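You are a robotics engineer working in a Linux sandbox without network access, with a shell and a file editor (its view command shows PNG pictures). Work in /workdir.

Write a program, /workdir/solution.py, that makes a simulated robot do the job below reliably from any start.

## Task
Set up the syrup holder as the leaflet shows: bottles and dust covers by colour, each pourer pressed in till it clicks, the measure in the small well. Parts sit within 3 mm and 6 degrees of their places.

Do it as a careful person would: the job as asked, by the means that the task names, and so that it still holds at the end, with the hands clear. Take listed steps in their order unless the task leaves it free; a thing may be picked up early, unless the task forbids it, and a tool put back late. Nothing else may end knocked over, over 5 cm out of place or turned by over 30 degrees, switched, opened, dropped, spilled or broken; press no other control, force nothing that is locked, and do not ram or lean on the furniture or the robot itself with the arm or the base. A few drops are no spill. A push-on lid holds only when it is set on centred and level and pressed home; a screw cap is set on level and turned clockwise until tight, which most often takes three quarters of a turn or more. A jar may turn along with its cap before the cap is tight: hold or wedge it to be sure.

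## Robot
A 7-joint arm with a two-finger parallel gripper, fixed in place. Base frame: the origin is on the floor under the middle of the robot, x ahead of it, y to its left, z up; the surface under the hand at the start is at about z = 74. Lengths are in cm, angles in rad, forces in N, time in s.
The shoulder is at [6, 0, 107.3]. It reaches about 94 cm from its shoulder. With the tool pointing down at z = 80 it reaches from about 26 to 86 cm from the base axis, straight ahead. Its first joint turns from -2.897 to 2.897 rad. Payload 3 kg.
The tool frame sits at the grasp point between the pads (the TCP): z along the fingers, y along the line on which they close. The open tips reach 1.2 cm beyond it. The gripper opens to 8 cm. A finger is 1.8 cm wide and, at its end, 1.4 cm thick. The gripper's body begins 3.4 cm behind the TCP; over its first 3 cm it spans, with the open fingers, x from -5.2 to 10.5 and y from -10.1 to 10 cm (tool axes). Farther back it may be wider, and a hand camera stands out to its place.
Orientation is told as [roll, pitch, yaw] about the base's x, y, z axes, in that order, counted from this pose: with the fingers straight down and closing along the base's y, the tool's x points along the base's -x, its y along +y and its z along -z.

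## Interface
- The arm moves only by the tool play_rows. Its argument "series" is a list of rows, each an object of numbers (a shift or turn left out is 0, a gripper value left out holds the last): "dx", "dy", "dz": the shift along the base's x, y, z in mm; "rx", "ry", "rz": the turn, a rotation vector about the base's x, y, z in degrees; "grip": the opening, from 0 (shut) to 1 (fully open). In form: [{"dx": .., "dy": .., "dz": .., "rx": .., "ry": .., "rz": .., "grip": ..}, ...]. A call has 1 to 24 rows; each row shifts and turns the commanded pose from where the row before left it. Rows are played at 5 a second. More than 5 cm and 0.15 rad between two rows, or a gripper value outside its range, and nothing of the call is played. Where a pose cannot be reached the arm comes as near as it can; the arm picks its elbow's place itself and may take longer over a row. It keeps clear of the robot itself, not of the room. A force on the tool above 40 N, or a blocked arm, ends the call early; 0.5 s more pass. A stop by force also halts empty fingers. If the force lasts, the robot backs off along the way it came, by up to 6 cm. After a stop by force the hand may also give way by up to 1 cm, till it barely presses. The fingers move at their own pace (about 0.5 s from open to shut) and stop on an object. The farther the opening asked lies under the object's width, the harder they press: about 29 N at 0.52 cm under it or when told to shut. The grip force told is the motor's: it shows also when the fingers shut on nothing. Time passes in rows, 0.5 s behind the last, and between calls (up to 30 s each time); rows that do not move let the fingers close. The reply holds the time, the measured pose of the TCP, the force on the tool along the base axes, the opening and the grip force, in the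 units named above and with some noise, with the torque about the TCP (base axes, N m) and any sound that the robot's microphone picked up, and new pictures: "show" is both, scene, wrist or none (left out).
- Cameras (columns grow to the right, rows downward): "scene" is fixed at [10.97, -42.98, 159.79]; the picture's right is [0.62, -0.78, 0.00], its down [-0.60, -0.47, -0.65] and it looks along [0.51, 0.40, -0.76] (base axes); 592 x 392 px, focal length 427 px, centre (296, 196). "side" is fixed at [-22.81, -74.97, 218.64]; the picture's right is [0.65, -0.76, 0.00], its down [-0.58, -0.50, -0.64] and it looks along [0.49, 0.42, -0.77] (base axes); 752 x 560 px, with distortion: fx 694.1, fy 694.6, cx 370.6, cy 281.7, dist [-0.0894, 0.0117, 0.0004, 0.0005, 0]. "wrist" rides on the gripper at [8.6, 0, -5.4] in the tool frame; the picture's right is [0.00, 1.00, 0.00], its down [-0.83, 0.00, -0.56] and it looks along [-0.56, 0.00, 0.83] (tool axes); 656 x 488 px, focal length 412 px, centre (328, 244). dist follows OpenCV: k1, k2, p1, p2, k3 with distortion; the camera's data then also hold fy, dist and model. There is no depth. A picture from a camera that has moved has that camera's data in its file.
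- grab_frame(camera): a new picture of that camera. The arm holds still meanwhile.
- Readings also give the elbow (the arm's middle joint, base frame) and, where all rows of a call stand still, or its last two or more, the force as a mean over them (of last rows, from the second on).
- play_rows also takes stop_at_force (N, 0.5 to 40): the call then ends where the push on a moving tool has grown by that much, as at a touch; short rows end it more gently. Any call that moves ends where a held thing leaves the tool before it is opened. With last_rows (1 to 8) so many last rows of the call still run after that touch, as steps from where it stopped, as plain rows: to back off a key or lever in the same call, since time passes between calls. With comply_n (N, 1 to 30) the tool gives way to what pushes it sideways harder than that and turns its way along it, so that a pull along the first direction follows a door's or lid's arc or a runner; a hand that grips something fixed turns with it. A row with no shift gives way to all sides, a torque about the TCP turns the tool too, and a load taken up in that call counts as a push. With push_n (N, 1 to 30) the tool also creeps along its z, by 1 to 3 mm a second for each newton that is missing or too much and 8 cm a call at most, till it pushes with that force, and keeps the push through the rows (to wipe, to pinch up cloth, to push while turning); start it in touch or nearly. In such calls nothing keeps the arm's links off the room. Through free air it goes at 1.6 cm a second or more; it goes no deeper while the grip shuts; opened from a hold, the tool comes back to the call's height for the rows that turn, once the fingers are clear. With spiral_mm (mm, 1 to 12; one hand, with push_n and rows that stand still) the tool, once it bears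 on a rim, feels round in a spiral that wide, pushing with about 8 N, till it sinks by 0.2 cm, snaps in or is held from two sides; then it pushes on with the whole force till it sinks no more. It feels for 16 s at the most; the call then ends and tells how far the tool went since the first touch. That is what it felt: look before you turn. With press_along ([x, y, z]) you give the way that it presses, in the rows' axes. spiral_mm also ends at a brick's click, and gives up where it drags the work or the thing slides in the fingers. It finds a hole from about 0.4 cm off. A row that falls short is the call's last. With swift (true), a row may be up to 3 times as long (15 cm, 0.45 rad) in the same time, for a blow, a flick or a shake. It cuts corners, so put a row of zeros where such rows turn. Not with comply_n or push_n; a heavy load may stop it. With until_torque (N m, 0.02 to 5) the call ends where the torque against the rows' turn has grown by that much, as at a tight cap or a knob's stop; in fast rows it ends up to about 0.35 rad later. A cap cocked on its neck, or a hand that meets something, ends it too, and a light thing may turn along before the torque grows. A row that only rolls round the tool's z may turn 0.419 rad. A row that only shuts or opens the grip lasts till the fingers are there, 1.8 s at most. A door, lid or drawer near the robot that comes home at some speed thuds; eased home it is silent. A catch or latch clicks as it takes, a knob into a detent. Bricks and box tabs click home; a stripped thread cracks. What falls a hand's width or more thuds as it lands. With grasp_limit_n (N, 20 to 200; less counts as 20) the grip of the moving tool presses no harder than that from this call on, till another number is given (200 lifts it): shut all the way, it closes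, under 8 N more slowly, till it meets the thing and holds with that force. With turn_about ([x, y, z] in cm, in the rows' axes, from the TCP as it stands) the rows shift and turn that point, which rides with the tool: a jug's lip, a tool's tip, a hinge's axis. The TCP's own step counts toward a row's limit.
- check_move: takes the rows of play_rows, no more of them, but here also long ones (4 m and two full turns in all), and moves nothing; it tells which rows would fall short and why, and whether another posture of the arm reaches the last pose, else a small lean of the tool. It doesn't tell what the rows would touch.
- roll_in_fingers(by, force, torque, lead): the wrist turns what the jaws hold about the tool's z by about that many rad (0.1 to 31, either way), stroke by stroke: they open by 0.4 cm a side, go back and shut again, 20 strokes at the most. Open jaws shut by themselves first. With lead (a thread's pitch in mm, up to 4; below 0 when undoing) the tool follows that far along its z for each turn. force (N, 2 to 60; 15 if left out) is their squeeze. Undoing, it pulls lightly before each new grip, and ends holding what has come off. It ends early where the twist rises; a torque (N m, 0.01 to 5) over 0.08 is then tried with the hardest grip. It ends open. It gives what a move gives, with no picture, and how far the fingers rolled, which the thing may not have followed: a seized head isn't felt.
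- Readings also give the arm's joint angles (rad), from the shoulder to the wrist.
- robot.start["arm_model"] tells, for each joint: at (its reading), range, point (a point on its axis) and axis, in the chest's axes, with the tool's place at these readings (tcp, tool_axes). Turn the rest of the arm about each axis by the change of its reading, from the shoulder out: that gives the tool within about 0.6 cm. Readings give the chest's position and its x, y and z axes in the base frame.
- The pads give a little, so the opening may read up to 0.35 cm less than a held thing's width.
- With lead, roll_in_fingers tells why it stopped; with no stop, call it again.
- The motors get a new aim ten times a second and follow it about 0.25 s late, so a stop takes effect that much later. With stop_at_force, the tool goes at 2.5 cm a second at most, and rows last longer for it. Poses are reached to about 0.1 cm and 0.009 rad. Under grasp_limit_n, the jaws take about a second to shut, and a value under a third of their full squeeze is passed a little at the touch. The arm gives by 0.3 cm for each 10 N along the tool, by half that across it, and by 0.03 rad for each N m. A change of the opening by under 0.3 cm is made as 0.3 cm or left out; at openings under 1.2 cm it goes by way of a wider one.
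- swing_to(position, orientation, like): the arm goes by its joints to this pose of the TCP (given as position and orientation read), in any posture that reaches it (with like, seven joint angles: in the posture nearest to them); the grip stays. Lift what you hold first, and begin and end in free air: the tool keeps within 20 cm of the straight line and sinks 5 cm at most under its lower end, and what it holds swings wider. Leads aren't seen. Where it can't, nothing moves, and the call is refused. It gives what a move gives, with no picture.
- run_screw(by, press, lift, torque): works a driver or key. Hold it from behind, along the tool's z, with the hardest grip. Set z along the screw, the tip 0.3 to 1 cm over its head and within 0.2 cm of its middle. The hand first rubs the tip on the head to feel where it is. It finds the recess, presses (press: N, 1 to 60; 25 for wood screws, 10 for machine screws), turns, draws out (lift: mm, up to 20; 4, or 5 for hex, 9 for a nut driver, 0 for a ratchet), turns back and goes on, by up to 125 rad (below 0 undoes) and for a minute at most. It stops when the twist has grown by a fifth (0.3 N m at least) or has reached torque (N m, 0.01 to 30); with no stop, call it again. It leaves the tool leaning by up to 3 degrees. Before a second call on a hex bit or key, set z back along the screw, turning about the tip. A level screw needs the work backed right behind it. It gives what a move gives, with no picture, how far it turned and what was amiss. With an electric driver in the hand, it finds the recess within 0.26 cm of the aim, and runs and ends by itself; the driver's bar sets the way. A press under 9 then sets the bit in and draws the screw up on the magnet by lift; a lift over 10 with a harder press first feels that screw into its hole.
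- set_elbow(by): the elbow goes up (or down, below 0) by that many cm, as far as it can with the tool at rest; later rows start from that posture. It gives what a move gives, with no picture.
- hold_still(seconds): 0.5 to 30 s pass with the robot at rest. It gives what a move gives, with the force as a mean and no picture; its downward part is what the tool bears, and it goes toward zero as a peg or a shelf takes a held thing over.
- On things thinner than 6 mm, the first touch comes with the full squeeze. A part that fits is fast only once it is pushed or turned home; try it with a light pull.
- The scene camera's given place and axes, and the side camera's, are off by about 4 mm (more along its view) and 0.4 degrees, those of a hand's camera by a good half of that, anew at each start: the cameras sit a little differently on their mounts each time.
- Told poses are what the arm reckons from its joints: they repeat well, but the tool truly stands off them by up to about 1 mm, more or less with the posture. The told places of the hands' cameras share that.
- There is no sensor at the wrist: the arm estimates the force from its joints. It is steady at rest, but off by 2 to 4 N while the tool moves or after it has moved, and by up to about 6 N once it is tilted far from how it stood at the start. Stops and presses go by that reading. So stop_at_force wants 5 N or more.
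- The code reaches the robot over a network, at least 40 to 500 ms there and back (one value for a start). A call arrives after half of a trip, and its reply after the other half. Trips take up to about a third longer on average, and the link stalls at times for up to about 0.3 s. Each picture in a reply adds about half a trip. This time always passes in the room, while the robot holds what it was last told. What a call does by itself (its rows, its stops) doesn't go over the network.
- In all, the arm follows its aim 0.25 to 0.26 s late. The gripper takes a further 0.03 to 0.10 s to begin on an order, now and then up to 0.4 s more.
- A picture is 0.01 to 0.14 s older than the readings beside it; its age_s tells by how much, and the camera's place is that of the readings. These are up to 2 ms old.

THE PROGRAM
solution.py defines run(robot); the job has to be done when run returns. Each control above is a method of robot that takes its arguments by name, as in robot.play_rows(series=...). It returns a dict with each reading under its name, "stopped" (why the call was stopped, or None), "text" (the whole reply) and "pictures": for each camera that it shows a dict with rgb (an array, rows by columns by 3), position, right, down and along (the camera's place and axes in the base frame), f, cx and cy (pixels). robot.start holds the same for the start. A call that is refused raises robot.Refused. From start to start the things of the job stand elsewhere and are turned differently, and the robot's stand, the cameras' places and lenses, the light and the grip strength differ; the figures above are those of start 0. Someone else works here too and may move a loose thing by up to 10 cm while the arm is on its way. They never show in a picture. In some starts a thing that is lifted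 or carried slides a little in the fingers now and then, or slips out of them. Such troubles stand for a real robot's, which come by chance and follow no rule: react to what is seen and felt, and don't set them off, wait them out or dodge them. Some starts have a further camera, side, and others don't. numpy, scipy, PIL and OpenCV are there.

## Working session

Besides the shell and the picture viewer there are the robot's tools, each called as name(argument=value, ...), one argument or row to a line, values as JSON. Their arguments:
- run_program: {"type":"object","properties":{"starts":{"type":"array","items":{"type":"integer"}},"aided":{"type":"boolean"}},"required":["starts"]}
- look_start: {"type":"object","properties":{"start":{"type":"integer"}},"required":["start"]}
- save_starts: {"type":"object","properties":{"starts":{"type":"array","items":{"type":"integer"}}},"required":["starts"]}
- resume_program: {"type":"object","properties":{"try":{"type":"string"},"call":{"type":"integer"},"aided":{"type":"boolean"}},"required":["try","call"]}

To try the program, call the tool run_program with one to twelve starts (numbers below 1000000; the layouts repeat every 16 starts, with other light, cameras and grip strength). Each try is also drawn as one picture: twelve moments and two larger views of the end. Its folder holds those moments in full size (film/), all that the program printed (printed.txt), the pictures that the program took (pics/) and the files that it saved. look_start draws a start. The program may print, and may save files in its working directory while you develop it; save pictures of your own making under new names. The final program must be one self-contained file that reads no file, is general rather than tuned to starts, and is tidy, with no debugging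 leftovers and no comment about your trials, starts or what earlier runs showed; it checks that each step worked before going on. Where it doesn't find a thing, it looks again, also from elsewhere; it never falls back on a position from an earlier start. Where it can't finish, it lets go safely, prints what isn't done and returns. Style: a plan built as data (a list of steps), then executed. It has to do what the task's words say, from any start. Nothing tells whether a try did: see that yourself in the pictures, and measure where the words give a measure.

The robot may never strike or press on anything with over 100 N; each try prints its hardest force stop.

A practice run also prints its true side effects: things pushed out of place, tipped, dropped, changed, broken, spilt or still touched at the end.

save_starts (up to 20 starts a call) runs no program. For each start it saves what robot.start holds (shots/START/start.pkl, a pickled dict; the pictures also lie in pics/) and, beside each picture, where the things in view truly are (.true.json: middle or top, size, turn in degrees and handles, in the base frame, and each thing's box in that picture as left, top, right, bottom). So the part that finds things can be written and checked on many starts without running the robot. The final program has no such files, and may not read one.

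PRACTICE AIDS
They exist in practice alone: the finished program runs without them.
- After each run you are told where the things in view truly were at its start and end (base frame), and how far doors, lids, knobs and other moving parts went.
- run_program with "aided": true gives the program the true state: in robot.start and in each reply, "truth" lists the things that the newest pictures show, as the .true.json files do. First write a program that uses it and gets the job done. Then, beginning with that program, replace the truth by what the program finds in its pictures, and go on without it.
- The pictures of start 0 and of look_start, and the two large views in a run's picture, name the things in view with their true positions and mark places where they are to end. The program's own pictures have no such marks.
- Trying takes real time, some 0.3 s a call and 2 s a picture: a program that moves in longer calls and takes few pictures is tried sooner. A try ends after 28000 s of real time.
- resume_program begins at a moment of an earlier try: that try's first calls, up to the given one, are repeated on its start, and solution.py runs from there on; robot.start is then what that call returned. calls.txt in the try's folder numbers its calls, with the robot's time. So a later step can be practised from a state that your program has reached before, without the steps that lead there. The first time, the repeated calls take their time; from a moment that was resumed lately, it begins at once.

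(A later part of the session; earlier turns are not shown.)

run_program(
  starts=[240,243],
  aided=true,
)

```text
start 240: the program ran to its end; ended at 1309 s after 622 calls; force stops 0; side effects: none; picture: runs/013_start240/film.png
truly, at the start (base frame, cm): red syrup bottle middle [73.5, -28.2, 82.0], turned -125.0 degrees; red dust cover middle [55.8, -14.9, 77.9], turned -116.0 degrees; yellow syrup bottle middle [74.9, 11.9, 82.0], turned -172.0 degrees; yellow dust cover middle [47.9, -9.4, 77.9], turned -145.0 degrees; green syrup bottle middle [69.2, -36.9, 82.0], turned -69.0 degrees; green dust cover middle [45.5, -34.9, 77.9], turned 88.0 degrees; purple syrup bottle middle [73.9, 25.3, 82.0], turned 143.0 degrees; purple dust cover middle [40.0, -11.9, 77.9], turned -113.0 degrees; copper thimble measure middle [58.8, 25.9, 77.1], turned 94.0 degrees; steel pourer middle [63.2, 18.4, 75.3], turned -3.0 degrees; steel pourer middle [46.7, 11.6, 75.3], turned 44.0 degrees; steel pourer middle [43.5, 2.5, 75.3], turned -93.0 degrees; steel pourer middle [61.2, -4.8, 75.8], turned 33.0 degrees; pourer block middle [54.4, 5.0, 75.3], turned -90.0 degrees
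truly, at the end (base frame, cm): red syrup bottle middle [66.3, 7.6, 82.8], turned -125.0 degrees; red dust cover middle [66.2, 7.6, 93.8], turned -116.0 degrees; yellow syrup bottle middle [66.3, 0.5, 82.8], turned -172.0 degrees; yellow dust cover middle [66.3, 0.6, 93.8], turned -103.0 degrees; green syrup bottle middle [66.3, -6.4, 82.8], turned -68.0 degrees; green dust cover middle [66.3, -6.5, 93.8], turned 68.0 degrees; purple syrup bottle middle [66.4, -13.5, 82.8], turned 143.0 degrees; purple dust cover middle [66.5, -13.6, 93.8], turned -143.0 degrees; copper thimble measure middle [66.3, -18.7, 77.9], turned -167.0 degrees; steel pourer middle [66.4, -13.5, 92.5], turned -47.0 degrees; steel pourer middle [66.3, 7.6, 92.5], turned -55.0 degrees; steel pourer middle [66.3, 0.5, 92.5], turned -49.0 degrees; steel pourer middle [66.3, -6.4, 92.5], turned -80.0 degrees; leaflet middle [90.1, -5.6, 87.3], turned -92.0 degrees; pourer block middle [54.4, 5.0, 75.3], turned -90.0 degrees
red bottle: the pourer can't be set in as it is held; looking again
red bottle: the pourer did not stay as it was put; looking again
pourer in the purple bottle: the pourer can't be set in as it is held; looking again
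pourer in the purple bottle: the pourer can't be set in as it is held; looking again
copper measure: the copper measure can't be set in as it is held; looking again
The syrup holder is set up.

start 243: the program ran to its end; ended at 1402 s after 446 calls; force stops 0; side effects: none; picture: runs/013_start243/film.png
truly, at the start (base frame, cm): red syrup bottle middle [77.7, -8.4, 82.0], turned 53.0 degrees; red dust cover middle [55.3, 0.0, 77.9], turned 51.0 degrees; yellow syrup bottle middle [69.1, 50.9, 82.0], turned -111.0 degrees; yellow dust cover middle [60.7, 18.0, 77.9], turned -67.0 degrees; green syrup bottle middle [56.8, -7.7, 82.0], turned 140.0 degrees; green dust cover middle [53.8, -17.2, 77.9], turned -19.0 degrees; purple syrup bottle middle [72.9, 39.6, 82.0], turned 157.0 degrees; purple dust cover middle [53.0, 11.4, 77.9], turned 10.0 degrees; copper thimble measure middle [50.2, 50.6, 77.1], turned -27.0 degrees; steel pourer middle [46.5, 41.9, 75.3], turned 134.0 degrees; steel pourer middle [58.1, 36.3, 78.3], turned -107.0 degrees; steel pourer middle [56.6, 31.5, 78.3], turned -107.0 degrees; steel pourer middle [44.8, 31.7, 75.3], turned 4.0 degrees; pourer block middle [57.3, 33.9, 75.3], turned -107.0 degrees; brass spacer middle [47.7, 76.0, 78.6], turned -90.0 degrees
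truly, at the end (base frame, cm): red syrup bottle middle [66.4, 32.4, 82.8], turned 53.0 degrees; red dust cover middle [66.5, 32.5, 93.8], turned 49.0 degrees; yellow syrup bottle middle [66.4, 25.4, 82.8], turned -122.0 degrees; yellow dust cover middle [66.3, 25.5, 93.8], turned -55.0 degrees; green syrup bottle middle [66.3, 18.5, 82.8], turned 140.0 degrees; green dust cover middle [53.8, -17.2, 77.9], turned -19.0 degrees; purple syrup bottle middle [66.3, 11.5, 82.8], turned 156.0 degrees; purple dust cover middle [53.0, 11.4, 77.9], turned 10.0 degrees; copper thimble measure middle [66.4, 6.2, 77.9], turned 35.0 degrees; steel pourer middle [66.4, 25.4, 92.5], turned 163.0 degrees; steel pourer middle [58.1, 36.3, 78.3], turned -107.0 degrees; steel pourer middle [56.6, 31.5, 78.3], turned -107.0 degrees; steel pourer middle [66.4, 32.4, 92.5], turned -47.0 degrees
pourer in the yellow bottle: the pourer can't be reached; looking again
pourer in the green bottle: the pourer can't be reached; looking again
pourer in the purple bottle: the pourer can't be reached; looking again
pourer in the yellow bottle: the pourer can't be reached; looking again
pourer in the green bottle: the pourer can't be reached; looking again
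pourer in the purple bottle: the pourer can't be set in as it is held; looking again
pourer in the green bottle: the pourer can't be reached; looking again
pourer in the purple bottle: the pourer can't be reached; looking again
pourer in the green bottle: the pourer can't be reached; looking again
pourer in the purple bottle: the pourer can't be reached; looking again
pourer in the green bottle: the pourer can't be reached; looking again
pourer in the purple bottle: the pourer can't be reached; looking again
pourer in the green bottle: the pourer can't be reached; looking again
pourer in the purple bottle: the pourer can't be reached; looking again
red dust cover: the red dust cover did not stay as it was put; looking again
Not done: pourer in the green bottle, pourer in the purple bottle, green dust cover, purple dust cover
```

```bash
cd /workdir; cut -c1-200 runs/013_start240/log.txt | head -120
```

```text
[29] searched; missing [] True ['pourer [61.14 -0.84 75.03] tilt 80.1 m 0.51 err [-0.02  0.22 -0.11] tilt 72']
[29] holder [66.35 -4.96 74.03] 0.8 [-0.03 -0.13  0.11] [ 0.   -0.32 -0.08] missing [] t 91
[29] holder:0.80 leaflet:0.66 neighbour:0.00 neighbour:0.00 wall:0.00 pourer block:0.79 red bottle:0.67 yellow bottle:0.61 green bottle:0.57 purple bottle:0.65 red dust cover:0.56 yellow dust cover:0.
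[29] == choose red bottle | pourer [61.14 -0.84 75.03] tilt 80.1 m 0.51 err [-0.02  0.22 -0.11] tilt 72 merit 0.88 seat (array([ 32.7 , -25.  ,  75.03]), 0.0) t 108 clock 50.4
[33] grip 13 merit 1.04 open 3.0
[40] picked pourer [61.18 -1.09 74.73] tilt 73.2 m 0.51 err [-0.02  0.07  0.03] tilt 72 w 0.92 q [-0.25  0.55  0.17  2.2  -1.11  0.41 -2.25]
[42]   held pourer [61.28 -1.04 76.36] tilt 73.1 m 0.55 err [0.08 0.02 0.27] tilt 74 shift [ 0.17 -0.01 -0.1 ] turn 0.1
[44]   held pourer [61.31 -1.01 77.89] tilt 73.4 m 0.57 err [0.12 0.05 0.28] tilt 75 shift [-0.04 -0.02 -0.05] turn 0.3
[45]    ~ play_rows {'stop_at_force': 7} [60.79, -2.94, 77.61] [-0.3, 0.2, 2.2] w 0.9 heard None stopped in row 10: the force on the tool changed
[47] PRINT red bottle: the pourer can't be set in as it is held; looking again
[47] look_round [61.32 -3.6  77.03] (-75, -25, 25, 75)
[57] searched; missing [] True ['pourer [61.15 -0.95 74.87] tilt 75.8 m 0.62 err [ 0.    0.07 -0.  ] tilt 75']
[57] == choose red bottle | pourer [61.15 -0.95 74.87] tilt 75.8 m 0.62 err [ 0.    0.07 -0.  ] tilt 75 merit 0.86 seat (array([ 37.19, -23.1 ,  74.87]), 0.0) t 195 clock 136.3
[61] grip 13 merit 1.16 open 2.1
[68] picked pourer [61.17 -0.99 74.89] tilt 75.1 m 0.62 err [0.   0.04 0.06] tilt 75 w 0.9 q [-0.43  0.6   0.39  2.12 -0.88  0.63 -2.48]
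[70]   held pourer [62.04 -1.02 76.33] tilt 75.4 m 0.37 err [0.87 0.01 0.09] tilt 75 shift [0.85 0.   0.05] turn 0.0
[73]   held pourer [ 36.62 -22.52  76.94] tilt 75.5 m 0.46 err [ 0.06 -0.05  0.19] tilt 76 shift [-0.83  0.01 -0.  ] turn 0.1
[75]   held pourer [ 37.11 -23.09  76.9 ] tilt 75.9 m 0.44 err [ 0.03 -0.03  0.13] tilt 76 shift [-0.03  0.01  0.01] turn 0.1
[76]   lined up; host shift [0. 0. 0.] 0.8
[78]    ~ play_rows {'stop_at_force': 7} [35.87, -24.6, 77.74] [1.0, 0.1, 0.5] w 0.9 heard None stopped in row 10: the force on the tool changed
[78]   pressed True off [-0.01 -0.04  0.11]
[79]   held pourer [ 37.3  -23.2   75.04] tilt 76.1 m 0.51 err [ 0.15 -0.07  0.26] tilt 77 shift [ 0.13 -0.03 -0.08] turn 0.4
[79]   seated off [ 0.11 -0.1   0.18] 76.1
[82] PRINT red bottle: the pourer did not stay as it was put; looking again
[82] look_round [ 35.36 -24.97  77.03] (-75, -25, 25, 75)
[90] elbow {'by': 3.434433898866132} [-0.93 -0.65  0.27  2.69  0.25  1.25  0.32]
[93] searched; missing [] True ['pourer [ 36.95 -23.27  75.51] tilt 90.6 m 0.68 err [-0.02  0.03  0.17] tilt 92']
[93] == choose yellow bottle | yellow bottle [74.86 11.93 74.03] tilt 0.0 m 0.61 err [-0.04  0.03  0.03] tilt 0 merit 2.0 seat (array([66.35,  0.54, 74.83]), 3.2) t 290 clock 226.9
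[97] elbow {'by': 2.4358947955062433} [-0.25  0.45  0.49  1.51 -0.3   1.4  -0.49]
[98] grip 0 merit 2.0 open 4.54
[104] picked yellow bottle [74.84 11.92 74.03] tilt 0.0 m 0.61 err [-0.06  0.02  0.03] tilt 0 w 2.53 q [-0.16  0.71  0.4   1.57 -0.32  0.92 -0.17]
[106]   held yellow bottle [74.87 11.86 75.47] tilt 0.5 m 0.64 err [-0.07  0.01  0.07] tilt 0 shift [-0.11  0.01 -0.03] turn 0.6
[108]   held yellow bottle [66.25  0.69 80.18] tilt 0.3 m 0.61 err [-0.06  0.05  0.18] tilt 0 shift [ 0.02  0.03 -0.11] turn 0.1
[109]   lined up; host shift [ 0.01 -0.    0.  ] 0.83
[111]    ~ play_rows {'stop_at_force': 7} [66.48, 0.56, 89.36] [-0.3, 1.1, -1.2] w 2.53 heard None stopped in row 10: the force on the tool changed
[111]   pressed True off [-0.04  0.02  0.17]
[112]   held yellow bottle [66.31  0.52 75.01] tilt 0.4 m 0.68 err [-0.14  0.03  0.21] tilt 1 shift [ 0.03 -0.03 -0.01] turn 0.1
[112]   seated off [-0.05 -0.02  0.18] 0.4
[115] released yellow bottle [66.36  0.54 74.83] tilt 0.0 m 0.61 err [0.06 0.04 0.03] tilt 0
[115] == choose green bottle | green bottle [ 69.16 -36.85  74.03] tilt 0.0 m 0.57 err [-0.04  0.05  0.03] tilt 0 merit 1.99 seat (array([66.35, -6.46, 74.83]), 3.2) t 347 clock 281.4
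[120] grip 0 merit 2.0 open 4.54
[126] picked green bottle [ 69.18 -36.83  74.03] tilt 0.0 m 0.57 err [-0.02  0.07  0.03] tilt 0 w 2.55 q [-0.62  0.78  0.12  1.39 -0.11  0.98 -0.3 ]
[128]   held green bottle [ 69.19 -36.78  75.48] tilt 0.3 m 0.72 err [-0.05  0.03 -0.02] tilt 0 shift [-0.04  0.08  0.05] turn 0.6
[131]   held green bottle [66.48 -6.52 80.1 ] tilt 0.5 m 0.70 err [-0.08 -0.    0.1 ] tilt 0 shift [ 0.02  0.01 -0.13] turn 0.0
[132]   lined up; host shift [0.04 0.01 0.01] 0.79
[134]    ~ play_rows {'stop_at_force': 7} [66.48, -6.48, 89.39] [-0.3, 0.4, -1.0] w 2.55 heard None stopped in row 10: the force on the tool changed
[134]   pressed True off [-0.08  0.02  0.13]
[135]   held green bottle [66.26 -6.44 74.93] tilt 0.2 m 0.69 err [-0.12  0.06  0.13] tilt 1 shift [ 0.05 -0.03  0.04] turn 0.1
[135]   seated off [-0.13 -0.    0.09] 0.2
[138] released green bottle [66.39 -6.44 74.84] tilt 0.0 m 0.57 err [0.09 0.06 0.04] tilt 0
[138] == choose purple bottle | purple bottle [73.86 25.3  74.03] tilt 0.0 m 0.65 err [-0.04  0.    0.03] tilt 0 merit 1.99 seat (array([ 66.35, -13.46,  74.83]), 3.2) t 400 clock 327.4
[143] grip 0 merit 2.0 open 4.54
[149] picked purple bottle [73.87 25.29 74.03] tilt 0.0 m 0.65 err [-0.03 -0.01  0.03] tilt 0 w 2.49 q [ 0.    0.81  0.47  1.43 -0.4   0.99 -0.14]
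[151]   held purple bottle [73.88 25.34 75.6 ] tilt 0.6 m 0.74 err [-0.06 -0.04  0.1 ] tilt 0 shift [-0.09  0.05 -0.16] turn 0.6
[154]   held purple bottle [ 66.39 -13.31  80.14] tilt 0.2 m 0.73 err [-0.13 -0.02  0.14] tilt 0 shift [ 0.05 -0.01 -0.03] turn 0.1
[155]   lined up; host shift [-0.01  0.01  0.01] 0.78
[157]    ~ play_rows {'stop_at_force': 7} [66.44, -13.5, 89.3] [0.2, -0.4, -2.8] w 2.49 heard None stopped in row 10: the force on the tool changed
[157]   pressed True off [ 0.04 -0.07  0.17]
[158]   held purple bottle [ 66.37 -13.54  75.05] tilt 0.3 m 0.74 err [-0.16 -0.07  0.25] tilt 0 shift [ 0.03 -0.01 -0.05] turn 0.1
[158]   seated off [ 0.03 -0.1   0.21] 0.3
[161] released purple bottle [ 66.34 -13.44  74.83] tilt 0.0 m 0.65 err [-0.06  0.16  0.03] tilt 0
[161] == choose red bottle | red bottle [ 73.51 -28.19  74.03] tilt 0.0 m 0.67 err [0.01 0.01 0.03] tilt 0 merit 1.99 seat (array([66.34,  7.54, 74.83]), 3.2) t 459 clock 373.7
[166] grip 0 merit 2.0 open 4.54
[172] picked red bottle [ 73.52 -28.18  74.03] tilt 0.0 m 0.67 err [0.02 0.02 0.03] tilt 0 w 2.53 q [-0.55  0.79  0.21  1.4  -0.18  0.98 -0.3 ]
[174]   held red bottle [ 73.6  -28.06  75.59] tilt 0.5 m 0.72 err [-0.06  0.01  0.08] tilt 0 shift [-0.    0.13 -0.01] turn 0.6
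[177]   held red bottle [66.28  7.47 80.1 ] tilt 0.2 m 0.73 err [-0.04 -0.01  0.1 ] tilt 0 shift [ 0.05 -0.09 -0.03] turn 0.4
[178]   lined up; host shift [-0.03 -0.01 -0.  ] 0.74
[180]    ~ play_rows {'stop_at_force': 7} [66.44, 7.52, 89.4] [1.4, 0.9, -0.6] w 2.53 heard None stopped in row 11: the force on the tool changed
[180]   pressed True off [-0.06  0.06  0.11]
[181]   held red bottle [66.29  7.61 75.01] tilt 0.3 m 0.68 err [-0.1   0.08  0.21] tilt 1 shift [-0.04  0.01 -0.08] turn 0.1
[181]   seated off [-0.02  0.08  0.18] 0.3
[184] released red bottle [66.31  7.54 74.82] tilt 0.0 m 0.67 err [ 0.01 -0.06  0.02] tilt 0
[184] == choose pourer in the red bottle | pourer [43.88  8.96 75.5 ] tilt 91.4 m 0.64 err [-0.11  0.02  0.1 ] tilt 92 merit 1.45 seat (array([66.31,  7.54, 88.72]), 2.1) t 516 clock 420.7
[189] grip 3 merit 1.65 open 4.76
[195] picked pourer [43.91  8.96 75.56] tilt 90.5 m 0.64 err [-0.06  0.01  0.22] tilt 92 w 2.64 q [ 0.02  0.53  0.3   2.27 -0.47  0.92 -0.06]
[197]   held pourer [43.84  8.9  77.23] tilt 93.0 m 0.52 err [-0.02 -0.07  0.13] tilt 92 shift [ 0.16  0.01 -0.11] turn 2.5
[200]   held pourer [66.35  7.63 92.83] tilt 0.5 m 0.53 err [ 0.14 -0.1   0.03] tilt 1 shift [-0.11 -0.02  0.02] turn 0.5
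[201]   lined up; host shift [0. 0. 0.] 0.67
[202]    ~ play_rows {'stop_at_force': 6} [66.51, 7.22, 92.42] [1.3, -3.6, -1.4] w 2.64 heard None stopped in row 14: the force on the tool changed
[203]   held pourer [66.34  7.45 89.33] tilt 0.3 m 0.74 err [ 0.14 -0.13 -0.07] tilt 1 shift [ 0.04  0.02 -0.01] turn 0.3
[204]    ~ play_rows {'stop_at_force': 15} [66.53, 7.21, 91.78] [-0.7, -0.4, -4.7] w 2.64 heard snap stopped in row 13: the force on the tool changed
[204]   pressed True off [ 0.05 -0.11 -0.03]
[205]   held pourer [66.37  7.43 88.72] tilt 1.0 m 0.77 err [ 0.05 -0.1   0.02] tilt 0 shift [-0.02 -0.01 -0.02] turn 0.6
[205]   seated off [ 0.06 -0.1  -0.  ] 1.0
[208] released pourer [66.31  7.54 88.72] tilt 0.0 m 0.64 err [ 0.01 -0.06  0.02] tilt 0
[208] == choose pourer in the yellow bottle | pourer [39.77  3.54 75.58] tilt 92.3 m 0.56 err [-0.04  0.13  0.12] tilt 92 merit 1.34 seat (array([66.36,  0.54, 88.73]), 2.1) t 565 clock 467.3
[210] elbow {'by': 2.8820802324583212} [-0.32 -0.59  0.35  2.8   0.08  1.04 -0.78]
[214] grip 3 merit 1.66 open 4.76
[220] picked pourer [39.72  3.58 75.54] tilt 90.6 m 0.56 err [-0.12  0.07  0.2 ] tilt 92 w 2.64 q [-0.49  0.48  0.46  2.43 -0.13  0.8   0.36]
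[222]   held pourer [39.69  3.55 77.25] tilt 93.0 m 0.50 err [-0.05  0.04  0.25] tilt 92 shift [ 0.08  0.01 -0.2 ] turn 2.5
[225]   held pourer [66.31  0.68 92.81] tilt 0.5 m 0.54 err [ 0.13 -0.14  0.01] tilt 1 shift [-0.13 -0.02  0.04] turn 0.6
[226]   lined up; host shift [-0.01 -0.01  0.01] 0.41
[227]    ~ play_rows {'stop_at_force': 6} [66.44, 0.32, 93.65] [-1.6, -0.8, -1.4] w 2.64 heard None stopped in row 11: the force on the tool changed
[228]   held pourer [66.34  0.52 90.67] tilt 0.5 m 0.57 err [ 0.13 -0.15 -0.03] tilt 0 shift [ 0.06 -0.   -0.04] turn 0.4
[231]   held pourer [66.34  0.59 92.86] tilt 0.6 m 0.54 err [ 0.03 -0.15 -0.04] tilt 1 shift [-0.04 -0.02  0.06] turn 0.4
[232]   lined up; host shift [0. 0. 0.] 0.55
[234]    ~ play_rows {'stop_at_force': 15} [66.54, 0.2, 91.77] [0.7, 0.7, -1.1] w 2.64 heard None stopped in row 13: the force on the tool changed
[235]    ~ play_rows {'stop_at_force': 20} [66.52, 0.21, 91.66] [-0.5, -0.5, -1.0] w 2.64 heard snap stopped in row 9: the force on the tool changed 
[235]   pressed True off [ 0.05 -0.06 -0.05]
[236]   held pourer [66.39  0.45 88.73] tilt 0.8 m 0.73 err [ 0.07 -0.1   0.03] tilt 0 shift [-0.03  0.02 -0.04] turn 0.7
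[236]   seated off [ 0.05 -0.08 -0.01] 0.8
[239] released pourer [66.35  0.53 88.74] tilt 0.0 m 0.56 err [0.05 0.03 0.04] tilt 0
[239] == choose pourer in the green bottle | pourer [ 36.95 -23.27  75.51] tilt 90.6 m 0.68 err [-0.02  0.03  0.17] tilt 92 merit 1.52 seat (array([66.39, -6.44, 88.74]), 2.1) t 628 clock 527.4
[245] elbow {'by': 4.325048380609957} [-0.99 -0.52  0.34  2.73  0.3   1.07  0.45]
[246] grip 1 merit 1.54 open 4.76
[252] picked pourer [ 37.01 -23.28  75.52] tilt 92.2 m 0.68 err [0.02 0.04 0.07] tilt 92 w 2.66 q [-1.18  0.44  0.23  2.52  1.14  0.7   0.33]
[254]   held pourer [ 37.01 -23.25  77.12] tilt 92.5 m 0.64 err [-0.07  0.06  0.16] tilt 92 shift [ 0.06 -0.02 -0.05] turn 0.4
[257]   held pourer [66.43 -6.44 92.95] tilt 0.9 m 0.66 err [ 0.16 -0.09  0.05] tilt 1 shift [-0.03 -0.   -0.04] turn 1.1
[258]   lined up; host shift [0. 0. 0.] 0.57
[260]    ~ play_rows {'stop_at_force': 15} [66.42, -6.59, 91.86] [-0.6, 1.4, -4.5] w 2.66 heard snap stopped in row 13: the force on the tool changed
[260]   pressed True off [-0.05 -0.06  0.03]
[261]   held pourer [66.3  -6.45 88.76] tilt 0.7 m 0.79 err [ 0.07 -0.12  0.06] tilt 1 shift [-0.04  0.    0.05] turn 0.5
[261]   seated off [-0.09 -0.01  0.02] 0.7
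[264] released pourer [66.39 -6.44 88.74] tilt 0.0 m 0.68 err [ 0.09 -0.04  0.04] tilt 0
[264] == choose pourer in the purple bottle | pourer [59.3  18.7  75.51] tilt 90.7 m 0.68 err [-0.11 -0.    0.17] tilt 92 merit 0.82 seat (array([36.59,  4.08, 75.51]), 0.0) t 694 clock 581.5
[269] grip 7 merit 1.26 open 4.76
[275] picked pourer [59.14 18.71 75.69] tilt 93.2 m 0.68 err [-0.27  0.09  0.18] tilt 92 w 2.64 q [-0.14  0.74  0.44  1.97 -0.51  0.59  0.7 ]
[277]   held pourer [59.02 18.74 77.38] tilt 94.4 m 0.50 err [-0.39  0.    0.19] tilt 92 shift [ 0.18  0.01 -0.1 ] turn 1.3
[279]   held pourer [58.98 18.72 78.93] tilt 96.7 m 0.51 err [-0.36 -0.02  0.09] tilt 92 shift [ 0.05  0.01 -0.1 ] turn 2.3
[280]    ~ play_rows {'stop_at_force': 7} [61.81, 18.57, 75.64] [-0.7, 0.3, 2.0] w 2.64 heard None stopped in row 11: the force on the tool changed
```

View /workdir/runs/013_start240/film.png

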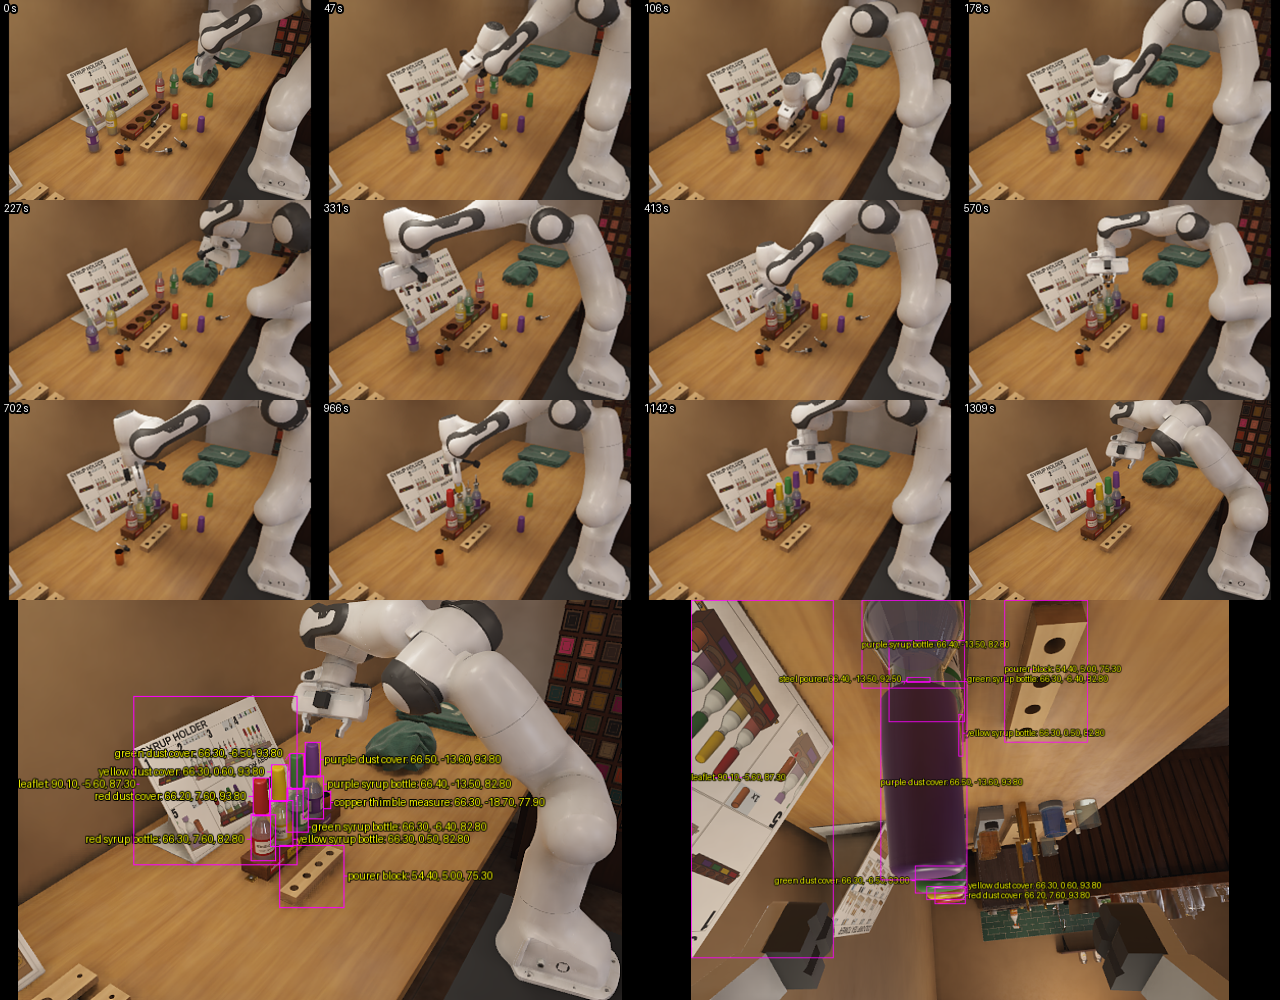

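```bash
cd /workdir; cat > dev/l.sh <<'E'
#!/bin/bash
# l.sh run-prefix from to : compact log
d=$(ls -d /workdir/runs/*$1*/ | tail -1)
awk -F'[][]' -v a=${2:-0} -v b=${3:-9999} '$2+0>=a && $2+0<=b' $d/log.txt | sed 's/stopped in row//; s/: the force on the tool changed.*//; s/play_rows //; s/stop_at_force/F/; s/heard None//; s/array//; s/  */ /g' | cut -c1-${4:-170}
E
chmod +x dev/l.sh; dev/l.sh 013_start240 280 700 | grep -v -E "lined up|pressed|seated off|elbow"
```

```text
[280] ~ {'F': 7} [61.81, 18.57, 75.64] [-0.7, 0.3, 2.0] w 2.64 11
[282] PRINT pourer in the purple bottle: the pourer can't be set in as it is held; looking again
[282] look_round [61.65 18.55 77.03] (-75, -25, 25, 75)
[292] searched; missing [] True ['pourer [59.35 19.06 75.46] tilt 90.3 m 0.65 err [-0.06 -0.03 0.14] tilt 92']
[292] == choose pourer in the purple bottle | pourer [59.35 19.06 75.46] tilt 90.3 m 0.65 err [-0.06 -0.03 0.14] tilt 92 merit 0.82 seat (([35.65, 2.24, 75.46]), 0.0) t 7
[296] grip 7 merit 1.12 open 4.76
[302] picked pourer [59.31 19.02 75.64] tilt 93.6 m 0.65 err [-0.11 -0.04 0.1 ] tilt 92 w 2.64 q [-0.15 0.75 0.46 1.96 -0.51 0.62 0.72]
[304] held pourer [59.03 19.08 77.31] tilt 94.6 m 0.54 err [-0.29 -0. 0.2 ] tilt 92 shift [ 0.28 0.01 -0.13] turn 0.8
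[306] held pourer [59.06 19.04 78.85] tilt 95.2 m 0.54 err [-0.37 0.06 0.11] tilt 92 shift [ 0.02 0.01 -0.01] turn 0.7
[307] ~ {'F': 7} [61.93, 18.76, 75.57] [-1.4, -1.2, 1.5] w 2.64 10
[309] PRINT pourer in the purple bottle: the pourer can't be set in as it is held; looking again
[309] look_round [61.74 18.84 77.03] (-75, -25, 25, 75)
[319] searched; missing [] True ['pourer [59.3 18.98 75.47] tilt 90.8 m 0.65 err [-0.11 -0.01 0.12] tilt 92']
[319] == choose pourer in the purple bottle | pourer [59.3 18.98 75.47] tilt 90.8 m 0.65 err [-0.11 -0.01 0.12] tilt 92 merit 0.82 seat (([35.65, 2.23, 75.47]), 0.0) t 84
[323] grip 14 merit 1.16 open 3.0
[330] picked pourer [59.3 18.94 75.51] tilt 91.6 m 0.65 err [-0.11 -0.06 0.11] tilt 92 w 0.9 q [ 0.1 0.67 0.25 1.94 -0.47 0.7 -0.8 ]
[332] held pourer [59.28 18.86 77.09] tilt 91.8 m 0.51 err [-0.04 -0.16 0.27] tilt 92 shift [ 0.06 0.03 -0.04] turn 0.2
[335] held pourer [35.62 2.27 77.51] tilt 91.1 m 0.58 err [-0.09 -0.23 0.24] tilt 91 shift [ 0.01 0.04 -0.08] turn 0.4
[338] ~ {'F': 7} [38.37, 1.8, 77.67] [1.1, 0.9, 0.9] w 0.9 9
[339] held pourer [35.74 2.27 75.55] tilt 90.5 m 0.50 err [-0.07 -0.21 0.21] tilt 93 shift [-0.07 -0. 0.11] turn 0.1
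[342] released pourer [35.73 2.44 75.51] tilt 91.6 m 0.65 err [-0.08 -0.09 0.1 ] tilt 92
[342] == choose pourer in the purple bottle | pourer [35.73 2.44 75.51] tilt 91.6 m 0.65 err [-0.08 -0.09 0.1 ] tilt 92 merit 1.53 seat (([ 66.34, -13.44, 88.73]), 2.1) t
[347] grip 1 merit 1.68 open 4.76
[353] picked pourer [35.68 2.45 75.75] tilt 95.4 m 0.65 err [-0.14 0.06 0.09] tilt 92 w 2.66 q [-0.25 0.53 0.26 2.34 -0.08 1.09 0.16]
[355] held pourer [35.75 2.52 77.19] tilt 92.3 m 0.60 err [-0.06 0.01 0.14] tilt 92 shift [-0.14 0.04 0.05] turn 3.4
[358] held pourer [ 66.37 -13.47 92.78] tilt 0.9 m 0.54 err [ 0.09 -0.22 -0.02] tilt 1 shift [-0. -0.01 -0.07] turn 0.8
[360] ~ {'F': 6} [66.44, -13.62, 93.8] [-3.3, 2.5, 1.3] w 2.66 10
[361] held pourer [ 66.36 -13.51 90.77] tilt 0.2 m 0.61 err [ 0.07 -0.22 0.07] tilt 0 shift [-0. 0. 0.01] turn 0.1
[364] held pourer [ 66.33 -13.47 92.91] tilt 0.3 m 0.54 err [ 0.12 -0.25 0.01] tilt 1 shift [-0.04 -0. -0. ] turn 0.1
[366] ~ {'F': 6} [66.48, -13.61, 93.78] [-1.9, 1.5, -1.8] w 2.66 10
[367] held pourer [ 66.4 -13.49 90.75] tilt 0.1 m 0.63 err [ 0.11 -0.19 0.05] tilt 1 shift [ 0.03 -0.01 0.02] turn 0.0
[370] held pourer [ 66.38 -13.46 92.81] tilt 0.1 m 0.53 err [ 0.08 -0.25 0.01] tilt 1 shift [ 0.01 -0.01 -0.01] turn 0.1
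[372] ~ {'F': 6} [66.45, -13.57, 93.92] [-0.4, 1.8, 0.1] w 2.66 10
[373] held pourer [ 66.36 -13.44 90.91] tilt 0.3 m 0.54 err [ 0.08 -0.24 0.11] tilt 1 shift [-0.04 0.02 0. ] turn 0.2
[376] held pourer [ 66.41 -13.52 88.87] tilt 0.3 m 0.74 err [ 0.11 -0.24 0.07] tilt 1 shift [ 0.01 -0.01 -0.01] turn 0.3
[377] ~ {'F': 15} [66.51, -13.71, 91.77] [-0.1, -1.8, -0.1] w 2.66 heard snap 9
[378] held pourer [ 66.45 -13.57 88.76] tilt 0.4 m 0.71 err [ 0.04 -0.15 0.06] tilt 0 shift [ 0. -0.01 0.01] turn 0.4
[381] released pourer [ 66.36 -13.45 88.72] tilt 0.0 m 0.65 err [-0.04 0.05 0.02] tilt 0
[381] == choose red dust cover | red dust cover [ 55.8 -14.83 74.03] tilt 0.0 m 0.56 err [-0. 0.07 0.08] tilt 0 merit 1.99 seat (([66.31, 7.54, 89.82]), 6.5) t 1007 clock
[386] grip 0 merit 2.0 open 5.2
[392] picked red dust cover [ 55.88 -14.76 74.03] tilt 0.0 m 0.56 err [0.08 0.14 0.08] tilt 0 w 3.26 q [-0.4 0.45 0.1 2.31 -0.11 0.39 -0.39]
[394] held red dust cover [ 55.75 -14.78 75.72] tilt 4.1 m 0.39 err [-0.32 -0.04 0.26] tilt 0 shift [ 0.14 0.02 -0.23] turn 3.8
[397] held red dust cover [66.34 7.5 98.36] tilt 0.3 m 0.67 err [-0.28 -0. 0.31] tilt 4 shift [ 0.03 0.01 -0.08] turn 0.3
[399] ~ {'F': 6} [66.61, 7.96, 99.35] [-0.6, 0.1, 3.0] w 3.26 19
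[400] held red dust cover [66.15 7.86 94.42] tilt 0.9 m 0.56 err [-0.41 -0.03 0.27] tilt 4 shift [-0.06 -0.02 0.06] turn 0.9
[403] held red dust cover [66.29 7.59 98.36] tilt 0.6 m 0.69 err [-0.35 -0.01 0.31] tilt 5 shift [ 0.01 -0.03 -0.05] turn 0.4
[405] ~ {'F': 6} [66.67, 7.87, 99.35] [2.9, -0.5, 2.8] w 3.26 19
[406] held red dust cover [66.07 7.83 94.41] tilt 0.5 m 0.47 err [-0.41 -0. 0.26] tilt 6 shift [0. 0.06 0.08] turn 0.4
[409] held red dust cover [66.35 7.6 98.34] tilt 0.1 m 0.61 err [-0.36 -0. 0.29] tilt 5 shift [-0.02 0.01 -0.06] turn 0.0
[411] ~ {'F': 6} [66.68, 7.94, 99.32] [0.8, 0.1, 0.6] w 3.26 19
[412] held red dust cover [66.13 7.83 94.4 ] tilt 0.6 m 0.48 err [-0.41 -0.06 0.25] tilt 5 shift [ 0. -0.04 0.03] turn 0.5
[413] ~ {'push_n': 8, 'spiral_mm': 4, 'press_along': [0, 0, -1]} [66.83, 7.91, 95.12] [0.9, 0.0, 0.9] w 3.26 4: it sank and bears again, or is
[415] held red dust cover [66.3 7.76 90.23] tilt 1.2 m 0.53 err [-0.37 0.01 0.28] tilt 5 shift [ 0. 0.04 -0.03] turn 0.3
[416] ~ {'F': 7} [66.89, 7.85, 95.1] [1.6, 0.3, 1.2] w 3.26 6
[417] held red dust cover [66.36 7.72 90.19] tilt 1.3 m 0.56 err [-0.42 -0.04 0.24] tilt 5 shift [-0. 0.01 0.02] turn 0.1
[420] released red dust cover [66.32 7.6 89.82] tilt 0.0 m 0.56 err [ 0.12 -0. -0.03] tilt 1
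[420] == choose yellow dust cover | yellow dust cover [47.8 -9.38 74.03] tilt 0.0 m 0.67 err [-0.1 0.02 0.08] tilt 0 merit 1.99 seat (([66.36, 0.54, 89.83]), 6.5) t 1097 
[425] grip 0 merit 2.0 open 5.2
[431] picked yellow dust cover [47.88 -9.36 74.03] tilt 0.0 m 0.67 err [-0.02 0.04 0.08] tilt 0 w 3.26 q [-0.38 0.29 0.13 2.61 -0.14 0.24 -0.29]
[433] held yellow dust cover [47.86 -9.33 75.53] tilt 0.5 m 0.50 err [ 0.02 0.06 -0.02] tilt 0 shift [ 0.04 -0.01 0.02] turn 0.4
[436] held yellow dust cover [66.33 0.49 98.53] tilt 4.5 m 0.64 err [-0.3 -0.21 0.26] tilt 1 shift [ 0.07 0.02 -0.28] turn 4.5
[438] held yellow dust cover [66.31 0.55 98.35] tilt 0.5 m 0.66 err [-0.32 -0.26 0.3 ] tilt 5 shift [ 0.01 -0. -0.06] turn 0.5
[440] ~ {'F': 6} [66.61, 1.19, 99.35] [-1.0, -1.3, -1.7] w 3.26 19
[441] held yellow dust cover [66.17 0.81 94.46] tilt 0.3 m 0.68 err [-0.35 -0.29 0.31] tilt 6 shift [ 0. -0.01 0.04] turn 0.2
[444] held yellow dust cover [66.2 0.52 98.43] tilt 0.3 m 0.54 err [-0.29 -0.3 0.38] tilt 6 shift [-0.01 0.02 -0.08] turn 0.1
[446] ~ {'F': 6} [66.55, 1.33, 99.35] [0.6, -0.1, 1.4] w 3.26 19
[447] held yellow dust cover [66.11 0.83 94.52] tilt 0.1 m 0.57 err [-0.29 -0.36 0.37] tilt 6 shift [0.04 0.01 0.03] turn 0.4
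[450] held yellow dust cover [66.28 0.48 98.39] tilt 0.2 m 0.57 err [-0.33 -0.33 0.44] tilt 6 shift [ 0.01 0.01 -0.08] turn 0.3
[452] ~ {'F': 6} [66.61, 1.31, 99.33] [-1.1, 0.6, 0.9] w 3.26 18
[453] held yellow dust cover [66.18 0.81 94.51] tilt 0.9 m 0.62 err [-0.37 -0.43 0.36] tilt 7 shift [-0.02 -0.02 0.08] turn 0.8
[454] ~ {'push_n': 8, 'spiral_mm': 4, 'press_along': [0, 0, -1]} [66.71, 1.27, 95.18] [0.8, 2.2, 0.4] w 3.26 4: it sank and bears again, or is
[456] held yellow dust cover [66.33 0.85 90.25] tilt 0.8 m 0.73 err [-0.31 -0.29 0.3 ] tilt 7 shift [-0.04 0.02 0.09] turn 0.8
[457] ~ {'F': 7} [66.81, 1.28, 95.17] [1.6, 0.5, 1.7] w 3.26 6
[458] held yellow dust cover [66.4 0.85 90.24] tilt 0.1 m 0.75 err [-0.29 -0.25 0.29] tilt 7 shift [0.02 0.02 0.01] turn 0.8
[461] released yellow dust cover [66.29 0.48 89.83] tilt 0.0 m 0.67 err [-0.01 -0.12 -0.02] tilt 1
[461] == choose green dust cover | green dust cover [ 45.46 -34.83 74.03] tilt 0.0 m 0.68 err [-0.04 0.07 0.08] tilt 0 merit 1.98 seat (([66.39, -6.44, 89.84]), 6.5) t 11
[466] grip 0 merit 2.0 open 5.2
[472] picked green dust cover [ 45.51 -34.84 74.03] tilt 0.0 m 0.68 err [0.01 0.06 0.08] tilt 0 w 3.19 q [-0.74 0.45 0.02 2.29 -0. 0.4 -0.38]
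[474] held green dust cover [ 45.5 -34.82 75.49] tilt 0.5 m 0.49 err [-0.03 0.06 0.04] tilt 0 shift [ 0.08 0.03 -0. ] turn 0.2
[477] held green dust cover [66.36 -6.35 98.62] tilt 4.2 m 0.59 err [-0.26 0.24 0.26] tilt 1 shift [ 0.06 -0.01 -0.21] turn 4.2
[479] held green dust cover [66.36 -6.47 98.34] tilt 0.7 m 0.58 err [-0.26 0.27 0.18] tilt 5 shift [-0.03 -0.02 0.02] turn 0.6
[483] ~ {'F': 7} [66.75, -6.79, 95.14] [0.5, -0.7, 2.7] w 3.19 9
[484] held green dust cover [66.33 -6.41 90.18] tilt 0.4 m 0.66 err [-0.3 0.31 0.23] tilt 5 shift [ 0.01 0.02 -0.01] turn 0.7
[487] released green dust cover [66.32 -6.42 89.84] tilt 0.0 m 0.68 err [ 0.02 0.08 -0.01] tilt 0
[487] == choose purple dust cover | purple dust cover [ 39.97 -11.81 74.03] tilt 0.0 m 0.67 err [-0.03 0.09 0.08] tilt 0 merit 1.71 seat (([ 66.34, -13.44, 89.83]), 6.5) 
[492] grip 0 merit 1.71 open 5.2
[498] picked purple dust cover [ 40.05 -11.81 74.03] tilt 0.0 m 0.67 err [0.05 0.09 0.08] tilt 0 w 3.26 q [-0.26 0.19 -0.06 2.82 0.08 0.13 -0.4 ]
[500] held purple dust cover [ 40.02 -11.78 75.69] tilt 4.3 m 0.51 err [-0.27 -0.01 0.13] tilt 0 shift [ 0.04 0.05 -0.23] turn 4.3
[503] held purple dust cover [ 66.34 -13.43 98.43] tilt 0.6 m 0.59 err [-0.3 0.2 0.18] tilt 4 shift [-0. -0.02 -0.01] turn 0.4
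[505] ~ {'F': 6} [66.65, -13.39, 99.36] [-0.6, -0.2, 1.7] w 3.26 19
[506] held purple dust cover [ 66.25 -13.14 94.49] tilt 0.2 m 0.63 err [-0.26 0.17 0.24] tilt 5 shift [ 0.02 0.02 -0.07] turn 0.3
[509] held purple dust cover [ 66.39 -13.52 98.3 ] tilt 0.3 m 0.57 err [-0.33 0.18 0.25] tilt 5 shift [-0. 0.02 0.04] turn 0.4
[513] ~ {'F': 7} [66.85, -13.72, 95.09] [0.8, 1.3, 2.7] w 3.26 9
[514] held purple dust cover [ 66.39 -13.46 90.2 ] tilt 0.5 m 0.60 err [-0.32 0.27 0.25] tilt 5 shift [-0.01 -0.04 -0.01] turn 0.7
[517] released purple dust cover [ 66.37 -13.47 89.83] tilt 0.0 m 0.67 err [-0.13 0.13 -0.02] tilt 0
[517] == choose copper measure | copper measure [58.69 26.02 74.03] tilt 0.0 m 0.63 err [-0.11 0.12 0.03] tilt 0 merit 1.67 seat (([ 66.36, -18.66, 74.83]), 3.2) t 1300 c
[522] grip 0 merit 1.94 open 5.6
[529] picked copper measure [58.67 25.85 74.03] tilt 0.0 m 0.63 err [-0.13 -0.05 0.03] tilt 0 w 3.52 q [ 0.09 0.88 0.47 1.54 -0.38 1.36 -2.98]
[531] held copper measure [58.73 25.8 75.61] tilt 0.4 m 0.84 err [-0.06 -0.08 0.11] tilt 0 shift [-0. 0.02 -0.12] turn 0.3
[535] held copper measure [ 66.36 -18.59 80.06] tilt 1.4 m 0.82 err [-0.02 -0.06 0.16] tilt 0 shift [ 0.07 -0.02 -0.04] turn 1.2
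[538] ~ {'F': 7} [66.33, -18.4, 80.16] [1.4, 0.9, 1.3] w 3.52 9
[539] held copper measure [ 66.14 -17.88 74.99] tilt 9.3 m 0.19 err [-0.09 0.25 0.15] tilt 2 shift [-0.74 -0.01 0.38] turn 9.4
[542] held copper measure [ 66.39 -18.61 77.44] tilt 0.1 m 0.64 err [-0.01 -0.1 0.14] tilt 2 shift [ 0.72 -0. -0.38] turn 9.4
[546] held copper measure [58.69 25.97 75.9 ] tilt 2.4 m 0.84 err [-0.01 0.05 0.09] tilt 2 shift [0. 0.03 0.04] turn 2.5
[549] ~ {'F': 7} [58.84, 25.99, 79.35] [-0.4, 1.5, 0.3] w 3.5 11
[550] held copper measure [58.84 26.01 74.11] tilt 0.4 m 0.78 err [ 0.02 -0. 0.11] tilt 1 shift [ 0.01 -0.01 0.02] turn 0.2
[553] released copper measure [58.9 26.11 74.03] tilt 0.0 m 0.63 err [0. 0.11 0.03] tilt 0
[553] PRINT copper measure: the copper measure can't be set in as it is held; looking again
[553] look_round [58.9 26.11 77.03] (-75, -25, 25, 75)
[564] searched; missing [] True ['copper measure [58.83 26.04 74.03] tilt 0.0 m 0.61 err [-0.07 0.04 0.03] tilt 0']
[564] == choose copper measure | copper measure [58.83 26.04 74.03] tilt 0.0 m 0.61 err [-0.07 0.04 0.03] tilt 0 merit 1.67 seat (([ 66.36, -18.66, 74.83]), 3.2) t 1429 c
[568] grip 0 merit 1.94 open 5.6
[576] picked copper measure [58.77 25.89 74.03] tilt 0.0 m 0.61 err [-0.13 -0.11 0.03] tilt 0 w 3.41 q [-2.23 -0.91 2.58 1.54 0.39 1.36 -3.44]
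[578] held copper measure [58.81 25.91 75.6 ] tilt 0.2 m 0.86 err [-0.09 -0.09 0.1 ] tilt 0 shift [ 0.01 0.02 -0.14] turn 0.2
[582] held copper measure [ 66.44 -18.7 80.07] tilt 1.0 m 0.81 err [-0.04 -0.04 0.17] tilt 0 shift [ 0.03 -0.01 -0.03] turn 1.1
[585] ~ {'F': 7} [66.32, -18.49, 80.14] [0.0, 1.7, 2.1] w 3.41 10
[586] held copper measure [ 66.33 -18.53 72.8 ] tilt 1.8 m 0.15 err [-0.04 0.08 -2. ] tilt 1 shift [0.87 0.01 2. ] turn 1.7
[590] held copper measure [ 66.36 -19.17 78.45] tilt 3.2 m 0.35 err [-0.04 -0.3 -3.65] tilt 4 shift [1.12 0.02 1.21] turn 2.8
[592] held copper measure [ 66.27 -18.21 81.08] tilt 2.0 m 0.28 err [-0.11 0.28 -2.62] tilt 0 shift [-0.94 0.03 -0.65] turn 1.8
[594] held copper measure [ 66.44 -18.48 81.45] tilt 0.6 m 0.32 err [-0.07 0.39 -1.15] tilt 2 shift [-0.84 0.01 -1.1 ] turn 0.5
[596] held copper measure [ 66.3 -19.01 81.18] tilt 2.3 m 0.68 err [-0.09 0.22 -0.03] tilt 3 shift [-0.32 -0. -1.21] turn 2.2
[598] held copper measure [ 66.45 -18.92 80.32] tilt 0.7 m 0.79 err [-0.06 -0.06 0.22] tilt 1 shift [ 0.12 -0.03 -0.28] turn 1.2
[599] ~ {'F': 6} [66.4, -18.57, 82.9] [0.4, 2.4, 0.5] w 3.41 11
[600] held copper measure [ 66.39 -18.67 77.92] tilt 2.4 m 0.70 err [-0.01 0.26 0.32] tilt 1 shift [-0.18 -0.01 -0.08] turn 3.0
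[603] held copper measure [ 66.47 -18.71 79.79] tilt 0.5 m 0.72 err [-0.04 0.07 0.09] tilt 1 shift [ 0.25 -0.03 0.13] turn 0.5
[606] ~ {'F': 7} [66.3, -18.58, 80.17] [-0.9, 0.4, 0.4] w 3.41 11
[607] held copper measure [ 66.26 -18.55 72.78] tilt 0.7 m 0.14 err [-0.02 0.12 -2.02] tilt 1 shift [0.99 0. 1.94] turn 0.9
[610] released copper measure [ 66.42 -18.66 74.85] tilt 0.0 m 0.61 err [0.12 0.04 0.05] tilt 0
[610] look_round [66.35 -4.96 86.03] (-40, 0, 40)
[622] searched; missing [] True ['copper measure [ 66.42 -18.66 74.85] tilt 0.0 m 0.61 err [0.12 0.04 0.05] tilt 0']
[622] PRINT The syrup holder is set up.
[622] end t 1562
```

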